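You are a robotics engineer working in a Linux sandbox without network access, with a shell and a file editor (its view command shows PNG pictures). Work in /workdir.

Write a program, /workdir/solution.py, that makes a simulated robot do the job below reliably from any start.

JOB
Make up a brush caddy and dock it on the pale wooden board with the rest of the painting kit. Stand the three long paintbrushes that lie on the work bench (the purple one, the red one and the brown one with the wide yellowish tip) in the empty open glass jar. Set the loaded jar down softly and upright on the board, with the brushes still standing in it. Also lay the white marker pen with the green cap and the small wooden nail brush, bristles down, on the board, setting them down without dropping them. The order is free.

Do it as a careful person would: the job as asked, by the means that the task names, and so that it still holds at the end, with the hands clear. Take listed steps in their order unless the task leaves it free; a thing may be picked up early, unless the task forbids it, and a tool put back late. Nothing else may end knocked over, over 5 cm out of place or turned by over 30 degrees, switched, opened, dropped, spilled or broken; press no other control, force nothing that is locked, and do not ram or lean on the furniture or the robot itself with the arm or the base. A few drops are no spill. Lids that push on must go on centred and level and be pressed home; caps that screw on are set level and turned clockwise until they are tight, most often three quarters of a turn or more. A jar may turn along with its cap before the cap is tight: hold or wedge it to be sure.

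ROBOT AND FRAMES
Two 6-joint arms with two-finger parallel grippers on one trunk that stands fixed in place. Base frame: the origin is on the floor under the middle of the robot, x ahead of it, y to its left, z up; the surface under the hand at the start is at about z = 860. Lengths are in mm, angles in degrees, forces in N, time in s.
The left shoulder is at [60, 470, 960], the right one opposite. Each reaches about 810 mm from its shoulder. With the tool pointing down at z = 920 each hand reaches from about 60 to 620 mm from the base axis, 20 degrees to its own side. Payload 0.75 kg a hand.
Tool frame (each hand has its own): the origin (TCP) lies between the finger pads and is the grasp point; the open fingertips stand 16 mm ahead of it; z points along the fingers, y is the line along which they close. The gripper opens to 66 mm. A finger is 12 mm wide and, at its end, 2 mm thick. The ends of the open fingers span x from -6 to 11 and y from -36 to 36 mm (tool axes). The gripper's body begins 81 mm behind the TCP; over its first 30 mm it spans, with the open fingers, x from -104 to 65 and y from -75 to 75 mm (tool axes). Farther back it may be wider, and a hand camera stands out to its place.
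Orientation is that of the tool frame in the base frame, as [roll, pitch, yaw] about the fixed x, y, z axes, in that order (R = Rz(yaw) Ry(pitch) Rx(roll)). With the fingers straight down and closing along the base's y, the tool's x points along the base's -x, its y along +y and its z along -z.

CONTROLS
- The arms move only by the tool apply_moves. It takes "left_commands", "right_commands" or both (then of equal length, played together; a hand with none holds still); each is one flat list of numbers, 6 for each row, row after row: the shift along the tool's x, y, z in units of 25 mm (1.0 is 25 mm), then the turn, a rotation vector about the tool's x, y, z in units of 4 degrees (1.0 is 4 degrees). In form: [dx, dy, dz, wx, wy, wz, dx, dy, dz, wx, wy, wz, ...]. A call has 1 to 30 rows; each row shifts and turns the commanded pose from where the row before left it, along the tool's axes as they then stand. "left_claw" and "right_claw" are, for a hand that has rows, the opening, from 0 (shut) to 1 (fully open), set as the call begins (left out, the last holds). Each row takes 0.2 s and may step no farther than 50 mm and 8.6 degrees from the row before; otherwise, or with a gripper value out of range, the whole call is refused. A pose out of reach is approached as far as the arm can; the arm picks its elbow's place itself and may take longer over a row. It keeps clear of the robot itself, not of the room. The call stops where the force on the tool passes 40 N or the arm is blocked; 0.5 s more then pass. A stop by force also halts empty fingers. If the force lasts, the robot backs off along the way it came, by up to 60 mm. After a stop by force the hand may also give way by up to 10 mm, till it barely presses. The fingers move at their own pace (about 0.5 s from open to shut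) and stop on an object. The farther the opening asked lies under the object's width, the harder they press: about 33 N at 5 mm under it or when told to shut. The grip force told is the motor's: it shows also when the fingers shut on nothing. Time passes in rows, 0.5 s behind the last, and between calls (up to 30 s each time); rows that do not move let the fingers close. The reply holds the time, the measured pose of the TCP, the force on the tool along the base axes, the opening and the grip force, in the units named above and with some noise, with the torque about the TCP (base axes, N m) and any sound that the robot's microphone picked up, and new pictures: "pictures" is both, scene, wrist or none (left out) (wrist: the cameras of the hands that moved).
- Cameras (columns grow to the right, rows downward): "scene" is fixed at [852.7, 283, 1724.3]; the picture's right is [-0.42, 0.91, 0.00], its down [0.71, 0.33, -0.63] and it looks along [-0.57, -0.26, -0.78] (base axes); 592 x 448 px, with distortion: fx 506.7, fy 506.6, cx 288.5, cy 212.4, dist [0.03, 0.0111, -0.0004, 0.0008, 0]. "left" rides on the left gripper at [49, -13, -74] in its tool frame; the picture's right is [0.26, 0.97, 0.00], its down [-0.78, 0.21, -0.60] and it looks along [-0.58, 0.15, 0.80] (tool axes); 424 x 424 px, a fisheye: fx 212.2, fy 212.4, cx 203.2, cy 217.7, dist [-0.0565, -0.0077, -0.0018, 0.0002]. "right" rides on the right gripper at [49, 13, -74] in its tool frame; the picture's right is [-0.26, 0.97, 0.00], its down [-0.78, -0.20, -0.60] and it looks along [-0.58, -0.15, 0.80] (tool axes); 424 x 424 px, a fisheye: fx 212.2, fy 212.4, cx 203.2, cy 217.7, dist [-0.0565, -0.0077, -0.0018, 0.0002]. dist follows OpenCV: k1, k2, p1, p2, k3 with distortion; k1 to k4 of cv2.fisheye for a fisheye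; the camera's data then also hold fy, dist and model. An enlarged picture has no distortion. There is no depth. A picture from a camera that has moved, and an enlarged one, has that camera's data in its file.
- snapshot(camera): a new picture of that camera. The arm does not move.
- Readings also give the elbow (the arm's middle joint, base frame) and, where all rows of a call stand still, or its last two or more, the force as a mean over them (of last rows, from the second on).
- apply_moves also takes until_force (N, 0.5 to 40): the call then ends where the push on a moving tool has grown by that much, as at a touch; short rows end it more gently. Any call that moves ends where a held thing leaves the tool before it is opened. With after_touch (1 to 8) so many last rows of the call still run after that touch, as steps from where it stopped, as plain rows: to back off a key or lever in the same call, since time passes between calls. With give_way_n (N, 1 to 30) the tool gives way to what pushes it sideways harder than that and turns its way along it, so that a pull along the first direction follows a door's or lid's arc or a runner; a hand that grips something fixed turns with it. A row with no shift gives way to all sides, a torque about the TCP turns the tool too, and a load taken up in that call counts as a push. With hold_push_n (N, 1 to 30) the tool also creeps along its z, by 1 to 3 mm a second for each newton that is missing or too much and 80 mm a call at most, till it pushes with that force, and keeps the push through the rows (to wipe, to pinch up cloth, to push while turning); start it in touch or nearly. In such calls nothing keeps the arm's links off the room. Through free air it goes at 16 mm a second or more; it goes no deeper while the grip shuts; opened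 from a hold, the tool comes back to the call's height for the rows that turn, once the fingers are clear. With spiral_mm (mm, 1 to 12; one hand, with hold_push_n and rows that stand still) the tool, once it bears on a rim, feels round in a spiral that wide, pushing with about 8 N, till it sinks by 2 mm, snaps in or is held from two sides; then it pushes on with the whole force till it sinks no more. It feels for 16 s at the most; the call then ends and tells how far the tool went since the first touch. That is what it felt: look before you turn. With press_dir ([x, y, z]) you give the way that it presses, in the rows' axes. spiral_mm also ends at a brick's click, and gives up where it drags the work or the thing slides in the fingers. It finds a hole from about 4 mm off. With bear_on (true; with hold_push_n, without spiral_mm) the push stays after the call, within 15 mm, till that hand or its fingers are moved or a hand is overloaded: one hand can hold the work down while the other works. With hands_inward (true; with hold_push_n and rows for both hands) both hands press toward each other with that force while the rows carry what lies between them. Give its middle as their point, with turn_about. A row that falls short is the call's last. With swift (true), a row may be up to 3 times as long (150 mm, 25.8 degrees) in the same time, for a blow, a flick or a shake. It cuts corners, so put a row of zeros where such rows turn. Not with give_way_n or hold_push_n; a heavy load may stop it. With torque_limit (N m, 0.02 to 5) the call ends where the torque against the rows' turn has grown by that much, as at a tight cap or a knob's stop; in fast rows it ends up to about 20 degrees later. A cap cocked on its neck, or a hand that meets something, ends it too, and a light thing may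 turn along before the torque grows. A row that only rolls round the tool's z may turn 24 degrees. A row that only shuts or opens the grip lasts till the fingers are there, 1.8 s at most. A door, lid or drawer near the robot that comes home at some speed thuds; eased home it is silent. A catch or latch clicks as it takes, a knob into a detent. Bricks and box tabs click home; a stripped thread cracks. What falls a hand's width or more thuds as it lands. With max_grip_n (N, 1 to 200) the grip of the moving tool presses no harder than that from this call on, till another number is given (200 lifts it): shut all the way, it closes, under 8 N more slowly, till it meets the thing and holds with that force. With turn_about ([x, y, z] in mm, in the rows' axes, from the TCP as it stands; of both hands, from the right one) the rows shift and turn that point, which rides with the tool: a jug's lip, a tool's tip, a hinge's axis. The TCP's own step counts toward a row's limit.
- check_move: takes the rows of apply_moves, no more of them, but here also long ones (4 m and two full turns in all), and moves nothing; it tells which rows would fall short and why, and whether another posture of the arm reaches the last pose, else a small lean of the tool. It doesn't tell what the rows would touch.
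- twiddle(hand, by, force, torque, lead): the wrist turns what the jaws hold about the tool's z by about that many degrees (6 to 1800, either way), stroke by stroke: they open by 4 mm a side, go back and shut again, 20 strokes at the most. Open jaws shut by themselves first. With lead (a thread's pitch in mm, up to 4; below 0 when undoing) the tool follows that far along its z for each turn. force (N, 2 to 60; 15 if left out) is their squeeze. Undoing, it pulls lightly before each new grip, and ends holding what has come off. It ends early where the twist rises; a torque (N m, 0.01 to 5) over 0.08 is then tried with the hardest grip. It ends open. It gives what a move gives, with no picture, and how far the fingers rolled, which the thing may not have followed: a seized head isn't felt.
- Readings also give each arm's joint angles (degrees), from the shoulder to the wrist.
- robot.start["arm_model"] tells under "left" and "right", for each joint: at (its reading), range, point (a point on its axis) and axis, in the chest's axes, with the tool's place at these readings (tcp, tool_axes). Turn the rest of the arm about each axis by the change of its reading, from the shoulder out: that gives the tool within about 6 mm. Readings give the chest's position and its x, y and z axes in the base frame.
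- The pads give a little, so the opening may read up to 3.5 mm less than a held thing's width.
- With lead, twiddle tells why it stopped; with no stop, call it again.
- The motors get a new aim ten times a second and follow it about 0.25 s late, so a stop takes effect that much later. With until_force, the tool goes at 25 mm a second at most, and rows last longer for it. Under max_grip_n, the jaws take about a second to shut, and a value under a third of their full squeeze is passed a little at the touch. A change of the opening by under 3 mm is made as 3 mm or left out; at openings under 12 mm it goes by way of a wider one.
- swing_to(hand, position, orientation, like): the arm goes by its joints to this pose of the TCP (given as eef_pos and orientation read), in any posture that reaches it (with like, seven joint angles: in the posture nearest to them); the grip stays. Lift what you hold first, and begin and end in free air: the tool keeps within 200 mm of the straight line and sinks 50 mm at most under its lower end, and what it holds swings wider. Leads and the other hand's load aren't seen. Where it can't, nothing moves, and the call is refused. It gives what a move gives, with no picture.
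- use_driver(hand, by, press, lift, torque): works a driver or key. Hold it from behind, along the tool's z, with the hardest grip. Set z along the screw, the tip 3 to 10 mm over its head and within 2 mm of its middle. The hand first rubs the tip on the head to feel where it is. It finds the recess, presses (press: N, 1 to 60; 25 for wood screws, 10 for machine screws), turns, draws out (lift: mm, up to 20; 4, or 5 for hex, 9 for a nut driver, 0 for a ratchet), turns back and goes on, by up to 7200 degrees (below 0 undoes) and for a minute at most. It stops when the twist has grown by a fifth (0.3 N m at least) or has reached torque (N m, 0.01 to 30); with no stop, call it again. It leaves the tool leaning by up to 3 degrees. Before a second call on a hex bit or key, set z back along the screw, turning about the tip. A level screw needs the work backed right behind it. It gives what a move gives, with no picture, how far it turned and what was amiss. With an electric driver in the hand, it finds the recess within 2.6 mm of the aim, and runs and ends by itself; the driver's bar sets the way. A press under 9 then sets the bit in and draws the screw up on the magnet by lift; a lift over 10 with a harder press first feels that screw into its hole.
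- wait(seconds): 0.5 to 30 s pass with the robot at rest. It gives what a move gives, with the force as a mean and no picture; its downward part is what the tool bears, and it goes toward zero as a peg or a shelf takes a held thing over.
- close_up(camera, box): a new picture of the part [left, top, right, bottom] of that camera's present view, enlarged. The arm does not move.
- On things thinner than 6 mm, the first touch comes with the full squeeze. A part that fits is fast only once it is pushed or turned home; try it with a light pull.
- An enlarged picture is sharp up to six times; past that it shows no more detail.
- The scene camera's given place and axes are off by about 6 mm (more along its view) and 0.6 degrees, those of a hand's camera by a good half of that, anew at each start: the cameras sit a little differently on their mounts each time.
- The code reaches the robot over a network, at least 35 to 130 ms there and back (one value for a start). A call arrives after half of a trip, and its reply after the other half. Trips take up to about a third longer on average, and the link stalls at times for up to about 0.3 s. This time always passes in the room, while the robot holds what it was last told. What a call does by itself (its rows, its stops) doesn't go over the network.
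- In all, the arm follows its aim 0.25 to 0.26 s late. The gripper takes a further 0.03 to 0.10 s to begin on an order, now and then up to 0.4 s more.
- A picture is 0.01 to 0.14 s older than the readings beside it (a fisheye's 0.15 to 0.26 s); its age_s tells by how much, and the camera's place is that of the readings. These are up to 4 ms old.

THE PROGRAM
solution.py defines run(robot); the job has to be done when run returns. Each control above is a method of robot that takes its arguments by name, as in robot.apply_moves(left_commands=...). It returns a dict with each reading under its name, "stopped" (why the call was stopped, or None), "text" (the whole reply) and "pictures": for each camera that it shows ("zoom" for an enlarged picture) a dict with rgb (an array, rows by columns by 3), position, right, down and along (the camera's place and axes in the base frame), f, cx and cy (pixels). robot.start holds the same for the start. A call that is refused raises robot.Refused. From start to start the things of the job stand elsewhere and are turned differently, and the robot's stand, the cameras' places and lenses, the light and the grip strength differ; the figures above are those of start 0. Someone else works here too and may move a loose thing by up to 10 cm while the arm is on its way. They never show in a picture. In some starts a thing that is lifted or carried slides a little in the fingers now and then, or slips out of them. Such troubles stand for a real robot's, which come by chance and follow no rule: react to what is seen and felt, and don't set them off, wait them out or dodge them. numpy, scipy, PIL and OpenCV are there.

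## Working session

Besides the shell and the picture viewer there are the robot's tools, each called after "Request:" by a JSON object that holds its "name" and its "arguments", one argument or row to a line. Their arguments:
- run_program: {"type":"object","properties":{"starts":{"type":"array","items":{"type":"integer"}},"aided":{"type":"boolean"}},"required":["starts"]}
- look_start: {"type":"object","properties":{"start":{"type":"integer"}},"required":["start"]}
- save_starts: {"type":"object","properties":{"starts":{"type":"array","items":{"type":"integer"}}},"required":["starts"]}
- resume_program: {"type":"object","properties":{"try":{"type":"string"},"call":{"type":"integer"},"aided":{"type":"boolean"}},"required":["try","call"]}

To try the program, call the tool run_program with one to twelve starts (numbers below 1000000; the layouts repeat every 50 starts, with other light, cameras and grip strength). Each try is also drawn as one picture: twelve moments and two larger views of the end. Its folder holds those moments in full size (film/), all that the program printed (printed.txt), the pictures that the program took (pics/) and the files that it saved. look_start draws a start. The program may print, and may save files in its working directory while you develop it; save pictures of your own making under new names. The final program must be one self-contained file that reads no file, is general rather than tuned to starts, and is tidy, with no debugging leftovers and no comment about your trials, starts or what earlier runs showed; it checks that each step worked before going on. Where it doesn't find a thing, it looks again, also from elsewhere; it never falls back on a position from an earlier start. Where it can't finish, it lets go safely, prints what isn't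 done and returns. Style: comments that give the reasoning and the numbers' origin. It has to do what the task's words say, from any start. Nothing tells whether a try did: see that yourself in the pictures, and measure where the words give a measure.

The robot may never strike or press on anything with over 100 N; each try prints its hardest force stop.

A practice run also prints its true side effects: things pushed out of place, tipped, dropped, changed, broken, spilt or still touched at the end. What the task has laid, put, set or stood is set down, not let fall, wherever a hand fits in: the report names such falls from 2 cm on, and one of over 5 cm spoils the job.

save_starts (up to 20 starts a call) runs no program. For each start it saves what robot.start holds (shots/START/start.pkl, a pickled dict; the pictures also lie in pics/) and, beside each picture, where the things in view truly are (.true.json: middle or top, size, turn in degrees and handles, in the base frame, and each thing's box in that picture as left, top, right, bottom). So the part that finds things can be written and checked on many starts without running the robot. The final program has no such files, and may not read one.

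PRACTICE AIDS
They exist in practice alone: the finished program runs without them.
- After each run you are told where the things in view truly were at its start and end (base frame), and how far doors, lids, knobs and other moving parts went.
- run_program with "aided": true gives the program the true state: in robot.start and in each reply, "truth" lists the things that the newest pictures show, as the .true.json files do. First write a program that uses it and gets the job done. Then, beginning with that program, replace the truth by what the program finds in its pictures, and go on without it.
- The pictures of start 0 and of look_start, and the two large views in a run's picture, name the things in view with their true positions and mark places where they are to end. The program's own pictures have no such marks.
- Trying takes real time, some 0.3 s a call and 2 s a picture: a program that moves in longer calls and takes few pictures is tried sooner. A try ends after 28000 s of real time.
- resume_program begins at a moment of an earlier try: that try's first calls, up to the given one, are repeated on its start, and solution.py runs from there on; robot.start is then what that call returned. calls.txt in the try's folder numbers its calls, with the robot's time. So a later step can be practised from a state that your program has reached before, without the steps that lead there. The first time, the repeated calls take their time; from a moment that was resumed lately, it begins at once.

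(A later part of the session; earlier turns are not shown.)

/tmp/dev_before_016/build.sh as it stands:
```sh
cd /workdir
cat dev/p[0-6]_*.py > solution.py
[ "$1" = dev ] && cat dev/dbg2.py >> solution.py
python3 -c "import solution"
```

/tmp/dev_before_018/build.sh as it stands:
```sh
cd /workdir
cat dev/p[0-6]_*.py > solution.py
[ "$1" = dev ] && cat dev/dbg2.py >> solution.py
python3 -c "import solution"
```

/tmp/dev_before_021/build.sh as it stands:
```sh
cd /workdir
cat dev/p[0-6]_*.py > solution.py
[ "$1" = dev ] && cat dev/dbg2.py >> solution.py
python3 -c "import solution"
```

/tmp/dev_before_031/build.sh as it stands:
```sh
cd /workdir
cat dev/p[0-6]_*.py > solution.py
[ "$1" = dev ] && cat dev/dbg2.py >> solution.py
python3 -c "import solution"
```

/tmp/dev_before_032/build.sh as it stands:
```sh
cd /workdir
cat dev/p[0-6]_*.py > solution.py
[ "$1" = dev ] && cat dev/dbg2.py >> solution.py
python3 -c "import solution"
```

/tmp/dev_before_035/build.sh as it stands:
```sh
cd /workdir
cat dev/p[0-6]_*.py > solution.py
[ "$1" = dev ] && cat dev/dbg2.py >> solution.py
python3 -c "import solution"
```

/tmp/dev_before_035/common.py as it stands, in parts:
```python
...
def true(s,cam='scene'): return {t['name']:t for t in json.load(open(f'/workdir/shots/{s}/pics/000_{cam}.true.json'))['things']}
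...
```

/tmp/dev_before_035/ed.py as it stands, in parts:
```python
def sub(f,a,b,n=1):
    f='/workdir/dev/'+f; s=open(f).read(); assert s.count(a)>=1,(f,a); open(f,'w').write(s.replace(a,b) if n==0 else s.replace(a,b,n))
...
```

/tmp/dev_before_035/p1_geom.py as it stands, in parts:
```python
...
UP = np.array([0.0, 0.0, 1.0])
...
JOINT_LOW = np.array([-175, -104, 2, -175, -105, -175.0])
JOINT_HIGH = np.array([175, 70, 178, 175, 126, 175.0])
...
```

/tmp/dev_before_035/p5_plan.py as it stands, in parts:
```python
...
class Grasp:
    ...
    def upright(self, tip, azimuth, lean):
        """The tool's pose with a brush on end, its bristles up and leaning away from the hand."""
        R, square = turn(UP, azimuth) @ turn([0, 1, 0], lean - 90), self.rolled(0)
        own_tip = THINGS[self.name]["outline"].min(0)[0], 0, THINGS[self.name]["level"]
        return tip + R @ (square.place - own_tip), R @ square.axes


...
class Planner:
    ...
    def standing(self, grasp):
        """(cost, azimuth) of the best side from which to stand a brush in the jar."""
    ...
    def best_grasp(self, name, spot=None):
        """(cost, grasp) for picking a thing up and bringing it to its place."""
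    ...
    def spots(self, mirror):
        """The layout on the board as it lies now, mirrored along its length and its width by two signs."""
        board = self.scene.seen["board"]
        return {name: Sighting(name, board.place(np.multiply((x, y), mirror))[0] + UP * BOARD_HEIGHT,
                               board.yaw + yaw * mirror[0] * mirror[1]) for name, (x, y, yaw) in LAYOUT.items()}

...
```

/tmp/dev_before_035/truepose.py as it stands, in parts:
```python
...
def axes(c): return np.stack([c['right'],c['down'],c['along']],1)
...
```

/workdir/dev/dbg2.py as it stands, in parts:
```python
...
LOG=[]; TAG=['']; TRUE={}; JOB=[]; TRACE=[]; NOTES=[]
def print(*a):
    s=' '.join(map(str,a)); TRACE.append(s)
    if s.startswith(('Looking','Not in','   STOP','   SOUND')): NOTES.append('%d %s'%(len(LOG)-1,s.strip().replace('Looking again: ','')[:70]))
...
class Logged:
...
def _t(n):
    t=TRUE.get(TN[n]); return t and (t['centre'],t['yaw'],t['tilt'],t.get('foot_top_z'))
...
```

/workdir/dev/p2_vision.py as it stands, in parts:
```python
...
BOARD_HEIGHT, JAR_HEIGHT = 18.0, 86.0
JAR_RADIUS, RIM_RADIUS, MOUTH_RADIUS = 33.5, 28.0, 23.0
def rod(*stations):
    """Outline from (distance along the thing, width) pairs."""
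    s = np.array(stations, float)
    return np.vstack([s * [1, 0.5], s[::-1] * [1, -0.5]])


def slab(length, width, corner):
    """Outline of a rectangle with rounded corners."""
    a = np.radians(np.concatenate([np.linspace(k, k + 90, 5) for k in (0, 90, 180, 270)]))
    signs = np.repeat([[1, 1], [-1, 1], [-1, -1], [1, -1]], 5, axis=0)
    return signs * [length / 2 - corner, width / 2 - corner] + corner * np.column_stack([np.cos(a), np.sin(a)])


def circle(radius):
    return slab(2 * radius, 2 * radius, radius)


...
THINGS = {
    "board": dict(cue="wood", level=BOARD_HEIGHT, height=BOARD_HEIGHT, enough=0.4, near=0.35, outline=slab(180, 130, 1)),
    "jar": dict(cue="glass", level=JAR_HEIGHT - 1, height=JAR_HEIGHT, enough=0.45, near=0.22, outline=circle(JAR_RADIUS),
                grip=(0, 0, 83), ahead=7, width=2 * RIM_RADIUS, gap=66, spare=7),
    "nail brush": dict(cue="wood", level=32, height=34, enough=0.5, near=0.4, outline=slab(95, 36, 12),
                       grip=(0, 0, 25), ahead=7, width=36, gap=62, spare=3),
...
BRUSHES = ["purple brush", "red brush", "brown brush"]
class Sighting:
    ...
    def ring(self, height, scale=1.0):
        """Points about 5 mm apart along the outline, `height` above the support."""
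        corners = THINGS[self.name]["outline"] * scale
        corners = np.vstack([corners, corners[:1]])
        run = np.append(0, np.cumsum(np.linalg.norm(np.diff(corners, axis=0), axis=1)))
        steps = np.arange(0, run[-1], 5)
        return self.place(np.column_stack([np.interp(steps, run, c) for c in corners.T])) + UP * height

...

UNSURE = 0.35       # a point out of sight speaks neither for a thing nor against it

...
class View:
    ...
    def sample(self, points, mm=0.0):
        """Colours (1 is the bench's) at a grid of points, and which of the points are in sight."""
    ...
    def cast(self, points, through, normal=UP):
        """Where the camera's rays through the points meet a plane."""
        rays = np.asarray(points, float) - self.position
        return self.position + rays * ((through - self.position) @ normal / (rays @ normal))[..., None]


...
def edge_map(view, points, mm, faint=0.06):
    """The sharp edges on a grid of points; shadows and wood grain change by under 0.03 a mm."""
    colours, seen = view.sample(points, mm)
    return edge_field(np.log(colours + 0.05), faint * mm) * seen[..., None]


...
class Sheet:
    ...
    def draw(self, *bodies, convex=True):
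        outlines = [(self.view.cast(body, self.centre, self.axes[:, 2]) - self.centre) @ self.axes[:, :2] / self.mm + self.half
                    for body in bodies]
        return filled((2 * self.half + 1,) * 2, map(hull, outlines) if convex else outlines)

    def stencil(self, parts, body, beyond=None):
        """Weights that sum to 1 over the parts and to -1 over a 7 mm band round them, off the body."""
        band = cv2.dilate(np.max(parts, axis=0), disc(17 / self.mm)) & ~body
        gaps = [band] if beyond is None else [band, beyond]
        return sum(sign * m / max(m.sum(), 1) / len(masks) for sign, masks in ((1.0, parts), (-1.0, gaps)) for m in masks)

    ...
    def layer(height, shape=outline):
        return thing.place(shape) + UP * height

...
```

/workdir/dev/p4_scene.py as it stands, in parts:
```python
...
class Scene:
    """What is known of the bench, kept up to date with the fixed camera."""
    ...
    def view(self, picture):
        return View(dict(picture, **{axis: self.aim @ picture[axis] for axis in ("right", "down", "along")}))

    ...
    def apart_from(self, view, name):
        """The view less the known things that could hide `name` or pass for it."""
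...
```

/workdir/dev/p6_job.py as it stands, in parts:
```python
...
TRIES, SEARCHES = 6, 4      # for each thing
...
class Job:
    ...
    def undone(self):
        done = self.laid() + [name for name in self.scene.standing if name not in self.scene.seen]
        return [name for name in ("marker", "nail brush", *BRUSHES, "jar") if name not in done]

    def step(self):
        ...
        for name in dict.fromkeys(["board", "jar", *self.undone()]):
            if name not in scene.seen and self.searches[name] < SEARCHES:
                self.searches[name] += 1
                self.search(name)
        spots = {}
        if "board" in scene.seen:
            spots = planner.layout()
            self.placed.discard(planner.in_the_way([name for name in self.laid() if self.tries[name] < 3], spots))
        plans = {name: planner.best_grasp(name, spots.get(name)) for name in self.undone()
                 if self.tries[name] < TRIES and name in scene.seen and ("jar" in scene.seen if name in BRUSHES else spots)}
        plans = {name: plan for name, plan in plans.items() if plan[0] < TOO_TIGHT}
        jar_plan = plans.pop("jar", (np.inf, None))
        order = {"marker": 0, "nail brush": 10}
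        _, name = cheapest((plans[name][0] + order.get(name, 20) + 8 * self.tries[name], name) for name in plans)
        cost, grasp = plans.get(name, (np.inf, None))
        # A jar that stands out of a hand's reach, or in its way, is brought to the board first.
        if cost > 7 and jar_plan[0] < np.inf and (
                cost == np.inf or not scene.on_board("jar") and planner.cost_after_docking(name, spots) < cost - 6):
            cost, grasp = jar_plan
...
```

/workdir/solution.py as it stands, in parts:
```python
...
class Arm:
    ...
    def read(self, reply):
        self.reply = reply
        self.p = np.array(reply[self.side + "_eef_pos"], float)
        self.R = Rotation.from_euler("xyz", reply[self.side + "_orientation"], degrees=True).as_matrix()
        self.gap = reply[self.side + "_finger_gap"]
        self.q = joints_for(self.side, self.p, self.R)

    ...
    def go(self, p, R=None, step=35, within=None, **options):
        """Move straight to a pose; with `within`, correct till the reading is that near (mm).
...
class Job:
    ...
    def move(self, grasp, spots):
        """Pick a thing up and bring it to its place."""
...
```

```bash
cd /workdir && cat > dev/p0_head.py <<'E'
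"""Make up the brush caddy and dock it on the board, with the marker and the nail brush beside it.

The work goes in rounds. A round parks the hands, surveys the bench with the fixed camera and moves the
one thing that is easiest to move. So each step is checked by the next survey, and whatever has slipped
or been shifted is found again where it now lies.

Things are recognised by their shapes, drawn as the camera would see them and matched against maps of
colour and edges. The soft arms err by more than the jar's mouth allows, so each pick is homed in with
the hand camera, heights are felt by touch, and what is held is sighted before it is let go.

Lengths are in mm and angles in degrees, in the base frame unless another is named.
"""
import copy
from collections import Counter
from itertools import product

import cv2
import numpy as np
from scipy.spatial import ConvexHull
from scipy.spatial.transform import Rotation

E
sh dev/build.sh; python3 -m pyflakes solution.py 2>&1 | head; python3 - <<'E'
import ast,re,collections
s=open('/workdir/solution.py').read(); t=ast.parse(s)
words=collections.Counter(re.findall(r'[A-Za-z_]\w*',re.sub(r'#.*','',s)))
defs=set()
for n in ast.walk(t):
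    if isinstance(n,(ast.FunctionDef,ast.ClassDef)): defs.add(n.name)
    if isinstance(n,ast.Name) and isinstance(n.ctx,ast.Store): defs.add(n.id)
    if isinstance(n,ast.Attribute) and isinstance(n.ctx,ast.Store): defs.add(n.attr)
print([d for d in defs if words[d]<2])
for f in ast.walk(t):
    if isinstance(f,ast.FunctionDef):
        st={n.id for n in ast.walk(f) if isinstance(n,ast.Name) and isinstance(n.ctx,ast.Store)}|{a.arg for a in f.args.args}
        ld={n.id for n in ast.walk(f) if isinstance(n,ast.Name) and isinstance(n.ctx,ast.Load)}
        if st-ld-{'_'}: print(f.name,st-ld-{'_'})
L=s.split('\n')
print(len(L),[(i+1,len(l)) for i,l in enumerate(L) if len(l)>120])
E
grep -n '"near"\|near=' solution.py | cut -c1-140
```

```text
python3.13: No module named pyflakes
[]
lower_into_jar {'self'}
1636 [(101, 121), (165, 121), (166, 121), (262, 121), (403, 127), (411, 122), (469, 127), (479, 123), (554, 123), (876, 122), (921, 124), (938, 124), (951, 123), (1122, 124), (1295, 121), (1358, 121), (1439, 122), (1598, 124)]
163:HANDLE = dict(cue="thin", level=5, height=10, enough=0.6, near=0.5, ahead=11, width=9, gap=34, spare=2.5)
165:    "board": dict(cue="wood", level=BOARD_HEIGHT, height=BOARD_HEIGHT, enough=0.4, near=0.35, outline=slab(180, 130, 1)),
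166:    "jar": dict(cue="glass", level=JAR_HEIGHT - 1, height=JAR_HEIGHT, enough=0.45, near=0.22, outline=circle(JAR_RADIUS),
168:    "nail brush": dict(cue="wood", level=32, height=34, enough=0.5, near=0.4, outline=slab(95, 36, 12),
170:    "marker": dict(cue="green", level=9, height=18, enough=0.55, near=0.35, outline=rod((-67.5, 18), (67.5, 18)),
1296:            if roughs[0].score > THINGS[name]["near"] + 0.25 and name != "jar":
1327:        if fit.score < THINGS[name]["near"] or np.linalg.norm(fit.p - self.scene.seen[name].p) > 40:
1378:        needed = THINGS["jar"]["near"] if self.check_jar()[1] else 0.3
1384:            (p, R), reach, needed = grasp.at(jar, level - jar.p[2]), 8, THINGS["jar"]["near"]
```

```bash
cd /workdir && for n in 101 165 166 262 403 411 469 479 554 876 921 924 938 951 1122 1295 1358 1439 1598; do echo "$n: $(sed -n ${n}p solution.py)"; done; grep -l "search " runs/*/trace.txt | wc -l;  grep -l "left the fingers\|slipped\|leaves\|left the tool" runs/*/trace.txt runs/*/printed.txt | head; ls runs | head -30
```

```text
101:     if q is None or np.any(q < JOINT_LOW + 4) or np.any(q > JOINT_HIGH - 3) or q[4] < 14 or q[2] < 26 or abs(q[5]) > 165:
165:     "board": dict(cue="wood", level=BOARD_HEIGHT, height=BOARD_HEIGHT, enough=0.4, near=0.35, outline=slab(180, 130, 1)),
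166:     "jar": dict(cue="glass", level=JAR_HEIGHT - 1, height=JAR_HEIGHT, enough=0.45, near=0.22, outline=circle(JAR_RADIUS),
262:             # The pale blue bench is the brightest thing in blue; only wood under a sheen comes near, and that is redder.
403:         outlines = [(self.view.cast(body, self.centre, self.axes[:, 2]) - self.centre) @ self.axes[:, :2] / self.mm + self.half
411:         return sum(sign * m / max(m.sum(), 1) / len(masks) for sign, masks in ((1.0, parts), (-1.0, gaps)) for m in masks)
469:         return sheet.stencil([core & sheet.draw(layer(level, rod((x, 30), (x + 35, 30)))) for x in range(-105, 105, 35)], body)
479:         return np.dstack([0.5 * sheet.stencil([sheet.draw(layer(3, circle(30))), body], body), sheet.stencil(lines, body)])
554:         scores, _ = sheet.scores([sheet.outline(sheet.draw(corners))], 14, lambda points: edge_map(view, points, sheet.mm))
876:         return self.apart_from(view, thing.name).sample(thing.ring(THINGS[thing.name]["level"])[:, None])[1].mean() < 0.75
921:         """What a sighting's score loses because a hand has been there in vain: a true match scores 0.2 over a false one."""
924:     def confirm(self, roughs, allowance=0.0):
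938:         """Find anew those of some things whose place looks different. They may be alike, so the surest match goes first."""
951:         """Look at the whole bench: first for things that can hide others, last for the brushes that should be standing."""
1122:             poses = [grasp.upright(jar.p + UP * height, azimuth, lean) for height, lean in ((JAR_HEIGHT + 30, 5), (11, 16))]
1295:             # A clear sighting from above will do, but the brushes can be aimed only at a jar that the fixed camera sees.
1358:             # A fingertip that has sunk beyond the edge would catch there, and the other would roll the marker toward it.
1439:         # In the air its height is as unsure as its place, so it is taken to be at the nearest point of its line of sight.
1598:                  if self.tries[name] < TRIES and name in scene.seen and ("jar" in scene.seen if name in BRUSHES else spots)}
9
runs/021_start38/trace.txt
runs/021_start38/printed.txt
003_start0
004_start0
005_start10
006_start15
007_start3
008_start0
008_start3
009_start0
010_start0
011_start1
011_start10
011_start11
011_start12
011_start2
011_start3
011_start4
011_start5
011_start6
011_start7
011_start8
011_start9
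012_start1
013_start1
014_start1
014_start10
014_start11
014_start17
014_start2
014_start6
015_start1
```

```bash
cd /workdir && python3 - <<'E'
import sys; sys.path.insert(0,'dev')
from ed import *
sub('p1_geom.py','''    if q is None or np.any(q < JOINT_LOW + 4) or np.any(q > JOINT_HIGH - 3) or q[4] < 14 or q[2] < 26 or abs(q[5]) > 165:
        return None
    return q
''','''    if q is None or np.any(q < JOINT_LOW + 4) or np.any(q > JOINT_HIGH - 3):
        return None
    return q if q[4] >= 14 and q[2] >= 26 and abs(q[5]) <= 165 else None
''')
sub('p2_vision.py','''enough=0.4, near=0.35, outline=slab(180, 130, 1)),''','''enough=0.4, near=0.35,
                  outline=slab(180, 130, 1)),''')
sub('p2_vision.py','''enough=0.45, near=0.22, outline=circle(JAR_RADIUS),
                grip=(0, 0, 83)''','''enough=0.45, near=0.22,
                outline=circle(JAR_RADIUS), grip=(0, 0, 83)''')
sub('p2_vision.py','''# The pale blue bench is the brightest thing in blue; only wood under a sheen comes near, and that is redder.''',
 '''# The pale blue bench is the brightest thing in blue; only shining wood comes near, and that is redder.''')
sub('p2_vision.py','''        outlines = [(self.view.cast(body, self.centre, self.axes[:, 2]) - self.centre) @ self.axes[:, :2] / self.mm + self.half
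                    for body in bodies]
''','''        shadows = (self.view.cast(body, self.centre, self.axes[:, 2]) - self.centre for body in bodies)
        outlines = [shadow @ self.axes[:, :2] / self.mm + self.half for shadow in shadows]
''')
sub('p2_vision.py','''        return sum(sign * m / max(m.sum(), 1) / len(masks) for sign, masks in ((1.0, parts), (-1.0, gaps)) for m in masks)
''','''        return sum(sign * mask / max(mask.sum(), 1) / len(masks)
                   for sign, masks in ((1.0, parts), (-1.0, gaps)) for mask in masks)
''')
sub('p2_vision.py','''        return sheet.stencil([core & sheet.draw(layer(level, rod((x, 30), (x + 35, 30)))) for x in range(-105, 105, 35)], body)
''','''        lengths = [sheet.draw(layer(level, rod((x, 30), (x + 35, 30)))) for x in range(-105, 105, 35)]
        return sheet.stencil([core & length for length in lengths], body)
''')
sub('p2_vision.py','''        return np.dstack([0.5 * sheet.stencil([sheet.draw(layer(3, circle(30))), body], body), sheet.stencil(lines, body)])
''','''        foot = sheet.draw(layer(3, circle(30)))
        return np.dstack([0.5 * sheet.stencil([foot, body], body), sheet.stencil(lines, body)])
''')
sub('p2_vision.py','''        scores, _ = sheet.scores([sheet.outline(sheet.draw(corners))], 14, lambda points: edge_map(view, points, sheet.mm))
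''','''        stencil = sheet.outline(sheet.draw(corners))
        scores, _ = sheet.scores([stencil], 14, lambda points: edge_map(view, points, sheet.mm))
''')
sub('p4_scene.py','''        return self.apart_from(view, thing.name).sample(thing.ring(THINGS[thing.name]["level"])[:, None])[1].mean() < 0.75
''','''        ring = thing.ring(THINGS[thing.name]["level"])[:, None]
        return self.apart_from(view, thing.name).sample(ring)[1].mean() < 0.75
''')
sub('p4_scene.py','''"""What a sighting's score loses because a hand has been there in vain: a true match scores 0.2 over a false one."""''',
 '''"""What a sighting loses because a hand has been there in vain; a true match scores 0.2 over a false one."""''')
sub('p4_scene.py','''"""Find anew those of some things whose place looks different. They may be alike, so the surest match goes first."""''',
 '''"""Find anew the named things whose place looks different. They may be alike, so the surest match goes first."""''')
sub('p4_scene.py','''"""Look at the whole bench: first for things that can hide others, last for the brushes that should be standing."""''',
 '''"""Look at the whole bench: first for things that can hide others, last for brushes that should be standing."""''')
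sub('p5_plan.py','''            poses = [grasp.upright(jar.p + UP * height, azimuth, lean) for height, lean in ((JAR_HEIGHT + 30, 5), (11, 16))]
''','''            poses = [grasp.upright(jar.p + UP * height, azimuth, lean)
                     for height, lean in ((JAR_HEIGHT + 30, 5), (11, 16))]
''')
sub('p6_job.py','''# A clear sighting from above will do, but the brushes can be aimed only at a jar that the fixed camera sees.''',
 '''# A clear sighting from above will do, but brushes can be aimed only at a jar that the fixed camera sees.''')
sub('p6_job.py','''# A fingertip that has sunk beyond the edge would catch there, and the other would roll the marker toward it.''',
 '''# A fingertip that has sunk beyond the edge would catch there, while the other rolls the marker toward it.''')
sub('p6_job.py','''# In the air its height is as unsure as its place, so it is taken to be at the nearest point of its line of sight.''',
 '''# In the air its height is as unsure as its place: it is taken to be at the nearest point of its line of sight.''')
sub('p6_job.py','''        plans = {name: planner.best_grasp(name, spots.get(name)) for name in self.undone()
                 if self.tries[name] < TRIES and name in scene.seen and ("jar" in scene.seen if name in BRUSHES else spots)}
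''','''        ready = [name for name in self.undone() if self.tries[name] < TRIES
                 and name in scene.seen and ("jar" if name in BRUSHES else "board") in scene.seen]
        plans = {name: planner.best_grasp(name, spots.get(name)) for name in ready}
''')
sub('p2_vision.py','''UNSURE = 0.35       # a point out of sight speaks neither for a thing nor against it''','''UNSURE = 0.35       # the cue's value at a point out of sight, which speaks neither for a thing nor against it''')
E
sh dev/build.sh; awk 'length>120{print FILENAME": "FNR}' solution.py
cat > dev/inject.py <<'E'

# ======================= DEV FAULT INJECTION =======================
_base=Logged.__getattr__
FAULT={}
def _ga(s,n):
    g=_base(s,n)
    if n!='apply_moves': return g
    def h(**k):
        job=JOB[0]; f=FAULT
        for side,arm in job.arms.items():
            if f.get('name') and arm.held and side+'_commands' in k and (arm.held.name==f['name'] or f['name']=='brush' and arm.held.name in BRUSHES):
                f['n']-=1
                if f['n']==0:
                    rows=k[side+'_commands']; half=max(1,len(rows)//12)*6
                    k2={side+'_commands':rows[:half]}; g(**k2)
                    f['name']=None; NOTES.append('%d INJECT drop %s at %s'%(len(LOG),arm.held.name,_t(arm.held.name)[3])); print('INJECT')
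                    g(**{side+'_commands':[0.]*24,side+'_claw':min(1,(THINGS[arm.held.name]['width']+14)/66)})
                    r=g(**{side+'_commands':[0.]*24,side+'_claw':0.0}); r['stopped']='the held thing left the tool'; return r
        return g(**k)
    return h
Logged.__getattr__=_ga
_find=Scene.find
def _f2(s,view,names):
    hide=FAULT.get('hide')
    if hide and not JOB[0].searches[hide]: names=[n for n in names if n!=hide]
    return _find(s,view,names)
Scene.find=_f2
_run2=run
CASES=[dict(name='marker',n=3),dict(name='nail brush',n=3),dict(name='brush',n=2),dict(name='brush',n=10),dict(name='jar',n=1),dict(name='jar',n=3),
       dict(hide='marker',name='brush',n=9),dict(hide='red brush'),dict(hide='jar'),dict(hide='board',name='marker',n=2),dict(hide='nail brush',name='nail brush',n=2)]
def run(robot):
    key=TABLE.get(tuple(round(v) for v in [t for t in robot.start['truth'] if t['name']=='marker pen'][0]['centre'][:2]))
    if key is not None: FAULT.update(CASES[key]); builtins.print(FAULT)
    _run2(robot)
E
python3 - <<'E'
exec(open('/workdir/dev/common.py').read())
starts=[39,17,13,5,9,7,2,20,26,30,33]
T={tuple(round(v) for v in true(s)['marker pen']['centre'][:2]):i for i,s in enumerate(starts)}
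print(T); open('/workdir/dev/inject.py','a').write('TABLE=%r\n'%T)
E
sh dev/build.sh dev; cat dev/inject.py >> solution.py; python3 -c "import solution"
```

```text
{(251, 201): 0, (307, 322): 1, (308, 286): 2, (259, 166): 3, (261, 283): 4, (317, 269): 5, (259, 87): 6, (335, 200): 7, (254, 290): 8, (202, 275): 9, (355, 254): 10}
```

```bash
cd /workdir && python3 - <<'E'
s=open('dev/inject.py').read()
s=s.replace("""    key=TABLE.get(tuple(round(v) for v in [t for t in robot.start['truth'] if t['name']=='marker pen'][0]['centre'][:2]))
""","""    c=np.array([t for t in robot.start['truth'] if t['name']=='marker pen'][0]['centre'][:2]); key=next((v for k,v in TABLE.items() if np.abs(c-k).max()<2.5),None)
""")
open('dev/inject.py','w').write(s)
E
sh dev/build.sh dev; cat dev/inject.py >> solution.py; python3 -c "import solution"
```

```text
(no output)
```

Request:
{"name": "run_program", "arguments": {
  "starts": [539,517,513,505,509,507,502,520,526,530,533],
  "aided": true
}}

```text
start 539: the program ran to its end; ended at 421 s after 235 calls; force stops 0; side effects: none; picture: runs/035_start539/film.png
truly, at the start (base frame, mm): purple flat brush middle [453.0, 378.0, 865.0], turned -97.0 degrees; open empty jar middle [539.0, 127.0, 903.0], turned -40.0 degrees; red flat brush middle [354.0, 242.0, 865.0], turned -84.0 degrees; wide bristle brush middle [480.0, -256.0, 865.0], turned 88.0 degrees; birch painting panel middle [309.0, -10.0, 869.0], turned -180.0 degrees; marker pen middle [251.0, 201.0, 869.0], turned 95.0 degrees; nail brush middle [301.0, -199.0, 877.0], turned 179.0 degrees; red pigment jar middle [632.0, -83.0, 917.0], turned -90.0 degrees; red-stained jar lid middle [597.0, 13.0, 865.0], turned 90.0 degrees; pigment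 spoon middle [600.0, 275.0, 867.0], turned 5.0 degrees; navy jar lid middle [634.0, 131.0, 865.0], turned -90.0 degrees; lilac tissue middle [599.0, -203.0, 860.0], its own corners [[577.0, -126.0, 860.0], [526.0, -234.0, 860.0], [621.0, -279.0, 860.0], [672.0, -171.0, 860.0]], 100% lying open; pencil middle [621.0, -142.0, 863.0], turned 157.0 degrees; white tissue middle [597.0, -224.0, 861.0], its own corners [[568.0, -150.0, 861.0], [527.0, -262.0, 860.0], [625.0, -298.0, 860.0], [666.0, -186.0, 862.0]], 100% lying open
truly, at the end (base frame, mm): purple flat brush middle [382.0, -49.0, 973.0], turned -22.0 degrees; open empty jar middle [361.0, -39.0, 921.0], turned -61.0 degrees; red flat brush middle [382.0, -37.0, 968.0], turned -15.0 degrees; wide bristle brush middle [375.0, -56.0, 973.0], turned -16.0 degrees; birch painting panel middle [309.0, -8.0, 869.0], turned -180.0 degrees; marker pen middle [310.0, 24.0, 888.0], turned -2.0 degrees; nail brush middle [276.0, -29.0, 895.0], turned 42.0 degrees; weighing dish middle [400.0, 590.0, 875.0], turned -90.0 degrees; recipe card middle [330.0, -730.0, 860.0], its own corners [[288.0, -669.0, 860.0], [297.0, -796.0, 860.0], [372.0, -791.0, 860.0], [363.0, -664.0, 860.0]], 100% lying open; pestle middle [357.0, 779.0, 954.0], turned -34.0 degrees; mortar middle [386.0, 760.0, 905.0], turned -60.0 degrees; batch stamp middle [480.0, -670.0, 899.0], turned -90.0 degrees; porcelain muller middle [535.0, 610.0, 911.0], turned -90.0 degrees; ink pad middle [380.0, -900.0, 868.0], turned -90.0 degrees
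truly, parts that move: right hot plate heat dial turns from 210 (shut) to 0 (open) degrees: 210 at the start, 210 to 210 on the way, 210 at the end
{'name': 'marker', 'n': 3}
OK calls 236 cpu 60 inset [21, 3, 0] apart [5, 20, 16] | ~19 marker pen [ 45 -55   0]; 19 the marker is not where it was; 32 INJECT drop marker at [906.0, 928.0]; 33 the left hand was stopped: the held thing left the tool; ~54 marker pen [-17  18  -9]; 139 touch marker foot 879; ~142 marker pen [1 8 0]; 202 tip at [  0. -13.  23.]

start 517: the program ran to its end; ended at 387 s after 232 calls; force stops 0; side effects: none; picture: runs/035_start517/film.png
truly, at the start (base frame, mm): purple flat brush middle [464.0, 356.0, 865.0], turned -84.0 degrees; open empty jar middle [565.0, 146.0, 903.0], turned 93.0 degrees; red flat brush middle [419.0, 185.0, 865.0], turned -176.0 degrees; wide bristle brush middle [507.0, -86.0, 865.0], turned -95.0 degrees; birch painting panel middle [352.0, 18.0, 869.0], turned -90.0 degrees; marker pen middle [307.0, 322.0, 869.0], turned 103.0 degrees; nail brush middle [375.0, -326.0, 877.0], turned -145.0 degrees; recipe card middle [380.0, -730.0, 860.0], its own corners [[338.0, -669.0, 860.0], [347.0, -796.0, 860.0], [422.0, -791.0, 860.0], [413.0, -664.0, 860.0]], 100% lying open; batch stamp middle [530.0, -670.0, 899.0], turned -90.0 degrees
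truly, at the end (base frame, mm): purple flat brush middle [397.0, 65.0, 973.0], turned 6.0 degrees; open empty jar middle [374.0, 62.0, 921.0], turned 92.0 degrees; red flat brush middle [391.0, 74.0, 968.0], turned 13.0 degrees; wide bristle brush middle [394.0, 54.0, 971.0], turned 2.0 degrees; birch painting panel middle [352.0, 18.0, 869.0], turned -90.0 degrees; marker pen middle [308.0, 16.0, 887.0], turned 88.0 degrees; nail brush middle [374.0, -23.0, 895.0], turned 125.0 degrees; recipe card middle [380.0, -730.0, 860.0], its own corners [[338.0, -669.0, 860.0], [347.0, -796.0, 860.0], [422.0, -791.0, 860.0], [413.0, -664.0, 860.0]], 100% lying open; weighing dish middle [450.0, 590.0, 875.0], turned -90.0 degrees; pestle middle [407.0, 779.0, 954.0], turned -34.0 degrees; mortar middle [436.0, 760.0, 905.0], turned -60.0 degrees; batch stamp middle [530.0, -670.0, 899.0], turned -90.0 degrees; porcelain muller middle [585.0, 610.0, 911.0], turned -90.0 degrees
{'name': 'nail brush', 'n': 3}
OK calls 233 cpu 47 inset [9, 4, 9] apart [20, 22, 9] | 54 INJECT drop nail brush at [926.0, 964.0]; 55 the right hand was stopped: the held thing left the tool

start 513: the program ran to its end; ended at 378 s after 217 calls; force stops 0; side effects: none; picture: runs/035_start513/film.png
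truly, at the start (base frame, mm): purple flat brush middle [590.0, 203.0, 865.0], turned 5.0 degrees; open empty jar middle [552.0, 59.0, 903.0], turned -39.0 degrees; red flat brush middle [425.0, 397.0, 865.0], turned 155.0 degrees; wide bristle brush middle [495.0, -194.0, 865.0], turned -74.0 degrees; birch painting panel middle [421.0, 34.0, 869.0], turned 94.0 degrees; marker pen middle [308.0, 286.0, 869.0], turned 88.0 degrees; nail brush middle [384.0, -244.0, 877.0], turned 23.0 degrees; pestle middle [407.0, 779.0, 954.0], turned -34.0 degrees; mortar middle [436.0, 760.0, 905.0], turned -60.0 degrees; weighing dish middle [450.0, 590.0, 875.0], turned -90.0 degrees; porcelain muller middle [585.0, 610.0, 911.0], turned -90.0 degrees
truly, at the end (base frame, mm): purple flat brush middle [468.0, -1.0, 975.0], turned -19.0 degrees; open empty jar middle [444.0, -6.0, 921.0], turned -59.0 degrees; red flat brush middle [457.0, -7.0, 971.0], turned -25.0 degrees; wide bristle brush middle [464.0, -14.0, 970.0], turned -14.0 degrees; birch painting panel middle [419.0, 34.0, 869.0], turned 94.0 degrees; marker pen middle [376.0, 37.0, 886.0], turned 91.0 degrees; nail brush middle [434.0, 80.0, 895.0], turned 49.0 degrees; weighing dish middle [450.0, 590.0, 875.0], turned -90.0 degrees; pestle middle [407.0, 779.0, 954.0], turned -34.0 degrees; mortar middle [436.0, 760.0, 905.0], turned -60.0 degrees; batch stamp middle [530.0, -670.0, 899.0], turned -90.0 degrees; porcelain muller middle [585.0, 610.0, 911.0], turned -90.0 degrees
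truly, parts that move: right hot plate heat dial turns from 210 (shut) to 0 (open) degrees: 210 at the start, 210 to 210 on the way, 210 at the end
{'name': 'brush', 'n': 2}
OK calls 218 cpu 48 inset [9, 3, 9] apart [9, 25, 15] | ~20 marker pen [ 61 -18  -1]; 20 the marker is not where it was; 58 INJECT drop red brush at [912.0, 923.0]; 59 the left hand was stopped: the held thing left the tool

start 505: the program ran to its end; ended at 348 s after 186 calls; force stops 0; side effects: none; picture: runs/035_start505/film.png
truly, at the start (base frame, mm): purple flat brush middle [434.0, 170.0, 865.0], turned -92.0 degrees; open empty jar middle [493.0, -35.0, 903.0], turned -17.0 degrees; red flat brush middle [393.0, 224.0, 865.0], turned 86.0 degrees; wide bristle brush middle [469.0, -391.0, 865.0], turned 109.0 degrees; birch painting panel middle [319.0, -84.0, 869.0], turned -66.0 degrees; marker pen middle [259.0, 166.0, 869.0], turned 82.0 degrees; nail brush middle [287.0, -304.0, 877.0], turned 51.0 degrees; red-stained jar lid middle [597.0, -87.0, 865.0], turned 90.0 degrees; pigment spoon middle [600.0, 175.0, 867.0], turned 5.0 degrees; red pigment jar middle [632.0, -183.0, 917.0], turned -90.0 degrees
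truly, at the end (base frame, mm): purple flat brush middle [376.0, -124.0, 972.0], turned -25.0 degrees; open empty jar middle [356.0, -111.0, 921.0], turned -18.0 degrees; red flat brush middle [377.0, -113.0, 968.0], turned -21.0 degrees; wide bristle brush middle [574.0, -12.0, 869.0], turned -11.0 degrees; birch painting panel middle [318.0, -83.0, 869.0], turned -67.0 degrees; marker pen middle [290.0, -100.0, 888.0], turned -65.0 degrees; nail brush middle [313.0, -40.0, 895.0], turned 73.0 degrees; weighing dish middle [400.0, 490.0, 875.0], turned -90.0 degrees; batch stamp middle [480.0, -770.0, 899.0], turned -90.0 degrees; porcelain muller middle [535.0, 510.0, 911.0], turned -90.0 degrees
truly, parts that move: right hot plate heat dial turns from 210 (shut) to 0 (open) degrees: 210 at the start, 210 to 210 on the way, 210 at the end
{'name': 'brush', 'n': 10}
BAD ['brown brush'] calls 187 cpu 46 inset [17, 5, 7] apart [-1, 14, 13] | ~20 marker pen [77 63  1]; 20 the marker is not where it was; 69 INJECT drop brown brush at [971.0, 1171.0]; 70 the right hand was stopped: the held thing left the tool; 151 touch marker foot 879; 186 Not in place: brown brush

start 509: the program ran to its end; ended at 342 s after 203 calls; force stops 0; side effects: none; picture: runs/035_start509/film.png
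truly, at the start (base frame, mm): purple flat brush middle [440.0, 270.0, 865.0], turned -90.0 degrees; open empty jar middle [504.0, 48.0, 903.0], turned 158.0 degrees; red flat brush middle [370.0, 285.0, 865.0], turned 69.0 degrees; wide bristle brush middle [344.0, -113.0, 865.0], turned -10.0 degrees; birch painting panel middle [296.0, 36.0, 869.0], turned 82.0 degrees; marker pen middle [261.0, 283.0, 869.0], turned -98.0 degrees; nail brush middle [299.0, -241.0, 877.0], turned 78.0 degrees; red pigment jar middle [632.0, -83.0, 917.0], turned -90.0 degrees; red-stained jar lid middle [597.0, 13.0, 865.0], turned 90.0 degrees; navy jar lid middle [634.0, 131.0, 865.0], turned -90.0 degrees; pigment spoon middle [600.0, 275.0, 867.0], turned 5.0 degrees; lilac tissue middle [599.0, -203.0, 860.0], its own corners [[577.0, -126.0, 860.0], [526.0, -234.0, 860.0], [621.0, -279.0, 860.0], [672.0, -171.0, 860.0]], 100% lying open; white tissue middle [597.0, -224.0, 861.0], its own corners [[568.0, -150.0, 861.0], [527.0, -262.0, 860.0], [625.0, -298.0, 860.0], [666.0, -186.0, 862.0]], 100% lying open; pencil middle [621.0, -142.0, 863.0], turned 157.0 degrees
truly, at the end (base frame, mm): purple flat brush middle [342.0, 89.0, 973.0], turned 10.0 degrees; open empty jar middle [319.0, 83.0, 921.0], turned 163.0 degrees; red flat brush middle [335.0, 97.0, 969.0], turned 13.0 degrees; wide bristle brush middle [341.0, 78.0, 971.0], turned 7.0 degrees; birch painting panel middle [296.0, 36.0, 869.0], turned 82.0 degrees; marker pen middle [255.0, 44.0, 887.0], turned 79.0 degrees; nail brush middle [308.0, -3.0, 895.0], turned -59.0 degrees; batch stamp middle [480.0, -670.0, 899.0], turned -90.0 degrees; porcelain muller middle [535.0, 610.0, 911.0], turned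 -90.0 degrees; ink pad middle [380.0, -900.0, 868.0], turned -90.0 degrees
{'name': 'jar', 'n': 1}
OK calls 204 cpu 43 inset [10, 8, 7] apart [11, 12, 13] | 40 touch marker foot 877; ~140 wide brist [ 28 -53   0]; 140 the brown brush is not where it was; 186 INJECT drop jar at [860.0, 948.0]

start 507: the program ran to its end; ended at 332 s after 201 calls; force stops 1, the hardest at 40 N; side effects: catch jar tipped; picture: runs/035_start507/film.png
truly, at the start (base frame, mm): purple flat brush middle [521.0, 160.0, 865.0], turned 78.0 degrees; open empty jar middle [514.0, -2.0, 903.0], turned 85.0 degrees; red flat brush middle [398.0, 319.0, 865.0], turned 90.0 degrees; wide bristle brush middle [445.0, -138.0, 865.0], turned 169.0 degrees; birch painting panel middle [358.0, 9.0, 869.0], turned 86.0 degrees; marker pen middle [317.0, 269.0, 869.0], turned -101.0 degrees; nail brush middle [412.0, -268.0, 877.0], turned 146.0 degrees
truly, at the end (base frame, mm): purple flat brush middle [437.0, 128.0, 870.0], turned 137.0 degrees; open empty jar middle [489.0, 70.0, 893.0], turned -145.0 degrees; red flat brush middle [454.0, 125.0, 871.0], turned 133.0 degrees; wide bristle brush middle [428.0, 119.0, 874.0], turned 144.0 degrees; birch painting panel middle [358.0, 9.0, 869.0], turned 86.0 degrees; marker pen middle [314.0, 10.0, 887.0], turned 90.0 degrees; nail brush middle [374.0, -29.0, 895.0], turned -50.0 degrees; pestle middle [407.0, 779.0, 954.0], turned -34.0 degrees; weighing dish middle [450.0, 590.0, 875.0], turned -90.0 degrees; recipe card middle [380.0, -730.0, 860.0], its own corners [[338.0, -669.0, 860.0], [346.0, -796.0, 860.0], [422.0, -791.0, 860.0], [413.0, -664.0, 860.0]], 100% lying open; mortar middle [436.0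, 760.0, 905.0], turned -60.0 degrees; batch stamp middle [530.0, -670.0, 899.0], turned -90.0 degrees; porcelain muller middle [585.0, 610.0, 911.0], turned -90.0 degrees
{'name': 'jar', 'n': 3}
BAD ['purple brush', 'red brush', 'brown brush', 'jar'] calls 202 cpu 42 inset [7, 5, -94] apart [11, 30, 30] | 26 STOP 26 stopped in row 1 (left hand): the force on the tool passed its; 31 regrip 16; 175 INJECT drop jar at [879.0, 967.0]; 176 the left hand was stopped: the held thing left the tool; ~178 purple fla [-95 129 -88]; ~178 open empty [-20  75 -10]; 178 jar tilt 90; ~178 red flat b [-75 135 -78]; ~178 wide brist [-63 115 -90]

start 502: the program ran to its end; ended at 469 s after 282 calls; force stops 0; side effects: none; picture: runs/035_start502/film.png
truly, at the start (base frame, mm): purple flat brush middle [390.0, 170.0, 865.0], turned -90.0 degrees; open empty jar middle [430.0, -33.0, 903.0], turned 177.0 degrees; red flat brush middle [314.0, 240.0, 865.0], turned 107.0 degrees; wide bristle brush middle [446.0, -183.0, 865.0], turned 90.0 degrees; birch painting panel middle [283.0, -49.0, 869.0], turned -104.0 degrees; marker pen middle [259.0, 87.0, 869.0], turned -172.0 degrees; nail brush middle [311.0, -335.0, 877.0], turned 175.0 degrees; red pigment jar middle [582.0, -183.0, 917.0], turned -90.0 degrees; red-stained jar lid middle [547.0, -88.0, 865.0], turned 90.0 degrees; lilac tissue middle [549.0, -303.0, 860.0], its own corners [[527.0, -226.0, 860.0], [476.0, -335.0, 860.0], [571.0, -379.0, 860.0], [622.0, -271.0, 860.0]], 100% lying open; pencil middle [571.0, -242.0, 863.0], turned 157.0 degrees; violet pigment jar middle [620.0, -108.0, 917.0], turned -90.0 degrees; white tissue middle [547.0, -324.0, 861.0], its own corners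 [[518.0, -250.0, 861.0], [477.0, -362.0, 860.0], [575.0, -398.0, 860.0], [616.0, -286.0, 862.0]], 100% lying open; ochre pigment jar middle [643.0, -228.0, 918.0], turned -90.0 degrees; pigment spoon middle [550.0, 175.0, 867.0], turned 5.0 degrees; navy jar lid middle [584.0, 31.0, 865.0], turned -90.0 degrees
truly, at the end (base frame, mm): purple flat brush middle [342.0, -8.0, 972.0], turned -3.0 degrees; open empty jar middle [319.0, -8.0, 921.0], turned 174.0 degrees; red flat brush middle [337.0, 2.0, 968.0], turned 5.0 degrees; wide bristle brush middle [338.0, -19.0, 971.0], turned -8.0 degrees; birch painting panel middle [281.0, -48.0, 869.0], turned -104.0 degrees; marker pen middle [248.0, -39.0, 888.0], turned -105.0 degrees; nail brush middle [284.0, -88.0, 895.0], turned 116.0 degrees; mortar middle [336.0, 660.0, 905.0], turned -60.0 degrees; weighing dish middle [350.0, 490.0, 875.0], turned -90.0 degrees; recipe card middle [280.0, -830.0, 860.0], its own corners [[238.0, -769.0, 860.0], [246.0, -896.0, 860.0], [322.0, -891.0, 860.0], [313.0, -764.0, 860.0]], 100% lying open; porcelain muller middle [485.0, 510.0, 911.0], turned -90.0 degrees
truly, parts that move: right hot plate heat dial turns from 210 (shut) to 0 (open) degrees: 210 at the start, 210 to 210 on the way, 210 at the end
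{'hide': 'marker', 'name': 'brush', 'n': 9}
OK calls 283 cpu 66 inset [20, 9, 4] apart [0, 19, 19] | 74 INJECT drop red brush at [886.0, 1080.0]; 75 the left hand was stopped: the held thing left the tool

start 520: the program ran to its end; ended at 314 s after 193 calls; force stops 0; side effects: none; picture: runs/035_start520/film.png
truly, at the start (base frame, mm): purple flat brush middle [481.0, 146.0, 865.0], turned -83.0 degrees; open empty jar middle [548.0, -59.0, 903.0], turned 22.0 degrees; red flat brush middle [434.0, 188.0, 865.0], turned 89.0 degrees; wide bristle brush middle [441.0, -309.0, 865.0], turned 13.0 degrees; birch painting panel middle [392.0, -86.0, 869.0], turned 90.0 degrees; marker pen middle [335.0, 200.0, 869.0], turned 139.0 degrees; nail brush middle [333.0, -389.0, 877.0], turned 21.0 degrees; red pigment jar middle [682.0, -183.0, 917.0], turned -90.0 degrees; red-stained jar lid middle [647.0, -88.0, 865.0], turned 90.0 degrees
truly, at the end (base frame, mm): purple flat brush middle [434.0, -43.0, 973.0], turned -5.0 degrees; open empty jar middle [411.0, -38.0, 921.0], turned 25.0 degrees; red flat brush middle [432.0, -33.0, 968.0], turned -5.0 degrees; wide bristle brush middle [422.0, -29.0, 975.0], turned 10.0 degrees; birch painting panel middle [394.0, -86.0, 869.0], turned 90.0 degrees; marker pen middle [349.0, -90.0, 887.0], turned -89.0 degrees; nail brush middle [413.0, -122.0, 895.0], turned 127.0 degrees; pestle middle [407.0, 679.0, 954.0], turned -34.0 degrees; mortar middle [436.0, 660.0, 905.0], turned -60.0 degrees; weighing dish middle [450.0, 490.0, 875.0], turned -90.0 degrees; recipe card middle [380.0, -830.0, 860.0], its own corners [[338.0, -769.0, 860.0], [346.0, -896.0, 860.0], [422.0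, -891.0, 860.0], [413.0, -764.0, 860.0]], 100% lying open; batch stamp middle [530.0, -770.0, 899.0], turned -90.0 degrees
{'hide': 'red brush'}
OK calls 194 cpu 39 inset [9, 7, 8] apart [16, 20, 9] | ~71 wide brist [-51 -73   0]; 71 the brown brush is not where it was; 93 tip at [ 5. 16. 21.]

start 526: the program ran to its end; ended at 327 s after 191 calls; force stops 0; side effects: none; picture: runs/035_start526/film.png
truly, at the start (base frame, mm): purple flat brush middle [433.0, 254.0, 865.0], turned -92.0 degrees; open empty jar middle [462.0, 48.0, 903.0], turned 7.0 degrees; red flat brush middle [377.0, 224.0, 865.0], turned -100.0 degrees; wide bristle brush middle [482.0, -119.0, 865.0], turned 90.0 degrees; birch painting panel middle [340.0, -10.0, 869.0], turned -90.0 degrees; marker pen middle [254.0, 290.0, 869.0], turned 89.0 degrees; nail brush middle [278.0, -315.0, 877.0], turned 83.0 degrees; red pigment jar middle [632.0, -133.0, 917.0], turned -90.0 degrees; red-stained jar lid middle [597.0, -38.0, 865.0], turned 90.0 degrees
truly, at the end (base frame, mm): purple flat brush middle [382.0, 44.0, 974.0], turned 8.0 degrees; open empty jar middle [360.0, 33.0, 921.0], turned -1.0 degrees; red flat brush middle [381.0, 34.0, 966.0], turned 0.0 degrees; wide bristle brush middle [380.0, 23.0, 971.0], turned -6.0 degrees; birch painting panel middle [340.0, -10.0, 869.0], turned -90.0 degrees; marker pen middle [297.0, -12.0, 887.0], turned 92.0 degrees; nail brush middle [357.0, -55.0, 895.0], turned -50.0 degrees; weighing dish middle [400.0, 540.0, 875.0], turned -90.0 degrees; recipe card middle [330.0, -780.0, 860.0], its own corners [[288.0, -719.0, 860.0], [296.0, -846.0, 860.0], [372.0, -841.0, 860.0], [363.0, -714.0, 860.0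]], 100% lying open; batch stamp middle [480.0, -720.0, 899.0], turned -90.0 degrees; porcelain muller middle [535.0, 560.0, 911.0], turned -90.0 degrees
{'hide': 'jar'}
OK calls 192 cpu 40 inset [10, 2, 11] apart [11, 22, 15] |

start 530: the program ran to its end; ended at 352 s after 202 calls; force stops 0; side effects: none; picture: runs/035_start530/film.png
truly, at the start (base frame, mm): purple flat brush middle [418.0, 233.0, 865.0], turned -88.0 degrees; open empty jar middle [414.0, 36.0, 903.0], turned 116.0 degrees; red flat brush middle [309.0, 324.0, 865.0], turned -68.0 degrees; wide bristle brush middle [427.0, -178.0, 865.0], turned 70.0 degrees; birch painting panel middle [278.0, -1.0, 869.0], turned -93.0 degrees; marker pen middle [202.0, 275.0, 869.0], turned 95.0 degrees; nail brush middle [316.0, -198.0, 877.0], turned 175.0 degrees; red pigment jar middle [582.0, -83.0, 917.0], turned -90.0 degrees; red-stained jar lid middle [547.0, 12.0, 865.0], turned 90.0 degrees; lilac tissue middle [549.0, -203.0, 860.0], its own corners [[527.0, -126.0, 860.0], [476.0, -235.0, 860.0], [571.0, -279.0, 860.0], [622.0, -171.0, 860.0]], 100% lying open; pigment spoon middle [550.0, 275.0, 867.0], turned 5.0 degrees; pencil middle [571.0, -142.0, 863.0], turned 157.0 degrees; white tissue middle [547.0, -224.0, 861.0], its own corners [[518.0, -150.0, 861.0], [477.0, -262.0, 860.0], [575.0, -298.0, 860.0], [616.0, -186.0, 862.0]], 100% lying open; violet pigment jar middle [620.0, -8.0, 917.0], turned -90.0 degrees; navy jar lid middle [584.0, 131.0, 865.0], turned -90.0 degrees; ochre pigment jar middle [644.0, -128.0, 918.0], turned -90.0 degrees
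truly, at the end (base frame, mm): purple flat brush middle [322.0, 46.0, 977.0], turned -5.0 degrees; open empty jar middle [307.0, 44.0, 921.0], turned 117.0 degrees; red flat brush middle [327.0, 52.0, 968.0], turned -2.0 degrees; wide bristle brush middle [329.0, 41.0, 970.0], turned 2.0 degrees; birch painting panel middle [277.0, 0.0, 869.0], turned -93.0 degrees; marker pen middle [251.0, 8.0, 887.0], turned 81.0 degrees; nail brush middle [292.0, -32.0, 895.0], turned -53.0 degrees; recipe card middle [280.0, -730.0, 860.0], its own corners [[238.0, -669.0, 860.0], [246.0, -796.0, 860.0], [322.0, -791.0, 860.0], [313.0, -664.0, 860.0]], 100% lying open; batch stamp middle [430.0, -670.0, 899.0], turned -90.0 degrees; porcelain muller middle [485.0, 610.0, 911.0], turned -90.0 degrees; ink pad middle [330.0, -900.0, 868.0], turned -90.0 degrees
{'hide': 'board', 'name': 'marker', 'n': 2}
OK calls 203 cpu 57 inset [15, 9, 4] apart [-3, 8, 9] | ~28 marker pen [ 63 -14   1]; 28 the marker is not where it was; 41 INJECT drop marker at [897.0, 923.0]; 42 the left hand was stopped: the held thing left the tool; 170 touch marker foot 876

start 533: the program ran to its end; ended at 399 s after 227 calls; force stops 0; side effects: none; picture: runs/035_start533/film.png
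truly, at the start (base frame, mm): purple flat brush middle [475.0, 176.0, 865.0], turned 4.0 degrees; open empty jar middle [490.0, 59.0, 903.0], turned -28.0 degrees; red flat brush middle [391.0, 366.0, 865.0], turned -18.0 degrees; wide bristle brush middle [392.0, -194.0, 865.0], turned 5.0 degrees; birch painting panel middle [317.0, 7.0, 869.0], turned 83.0 degrees; marker pen middle [355.0, 254.0, 869.0], turned -19.0 degrees; nail brush middle [367.0, -327.0, 877.0], turned 44.0 degrees; navy jar lid middle [634.0, 131.0, 865.0], turned -90.0 degrees; red pigment jar middle [632.0, -83.0, 917.0], turned -90.0 degrees; red-stained jar lid middle [597.0, 12.0, 865.0], turned 90.0 degrees; pigment spoon middle [600.0, 275.0, 867.0], turned 5.0 degrees; lilac tissue middle [599.0, -203.0, 860.0], its own corners [[577.0, -126.0, 860.0], [526.0, -235.0, 860.0], [621.0, -279.0, 860.0], [672.0, -171.0, 860.0]], 100% lying open; pencil middle [621.0, -142.0, 863.0], turned 157.0 degrees; white tissue middle [597.0, -224.0, 861.0], its own corners [[568.0, -150.0, 861.0], [527.0, -262.0, 860.0], [625.0, -298.0, 860.0], [666.0, -186.0, 862.0]], 100% lying open
truly, at the end (base frame, mm): purple flat brush middle [361.0, 64.0, 974.0], turned 20.0 degrees; open empty jar middle [342.0, 48.0, 921.0], turned -29.0 degrees; red flat brush middle [362.0, 54.0, 967.0], turned 17.0 degrees; wide bristle brush middle [364.0, 45.0, 972.0], turned 18.0 degrees; birch painting panel middle [321.0, 6.0, 869.0], turned 83.0 degrees; marker pen middle [278.0, 14.0, 886.0], turned 83.0 degrees; nail brush middle [330.0, -37.0, 895.0], turned 121.0 degrees; weighing dish middle [400.0, 590.0, 875.0], turned -90.0 degrees; recipe card middle [330.0, -730.0, 860.0], its own corners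 [[288.0, -669.0, 860.0], [296.0, -796.0, 860.0], [372.0, -791.0, 860.0], [363.0, -664.0, 860.0]], 100% lying open; pestle middle [357.0, 779.0, 954.0], turned -34.0 degrees; mortar middle [386.0, 760.0, 905.0], turned -60.0 degrees; batch stamp middle [480.0, -670.0, 899.0], turned -90.0 degrees; porcelain muller middle [535.0, 610.0, 911.0], turned -90.0 degrees; ink pad middle [380.0, -900.0, 868.0], turned -90.0 degrees
{'hide': 'nail brush', 'name': 'nail brush', 'n': 2}
OK calls 228 cpu 51 inset [12, 4, 12] apart [9, 16, 13] | 58 INJECT drop nail brush at [924.0, 959.0]; 59 the right hand was stopped: the held thing left the tool; 107 tip at [-5. -3.  6.]
```

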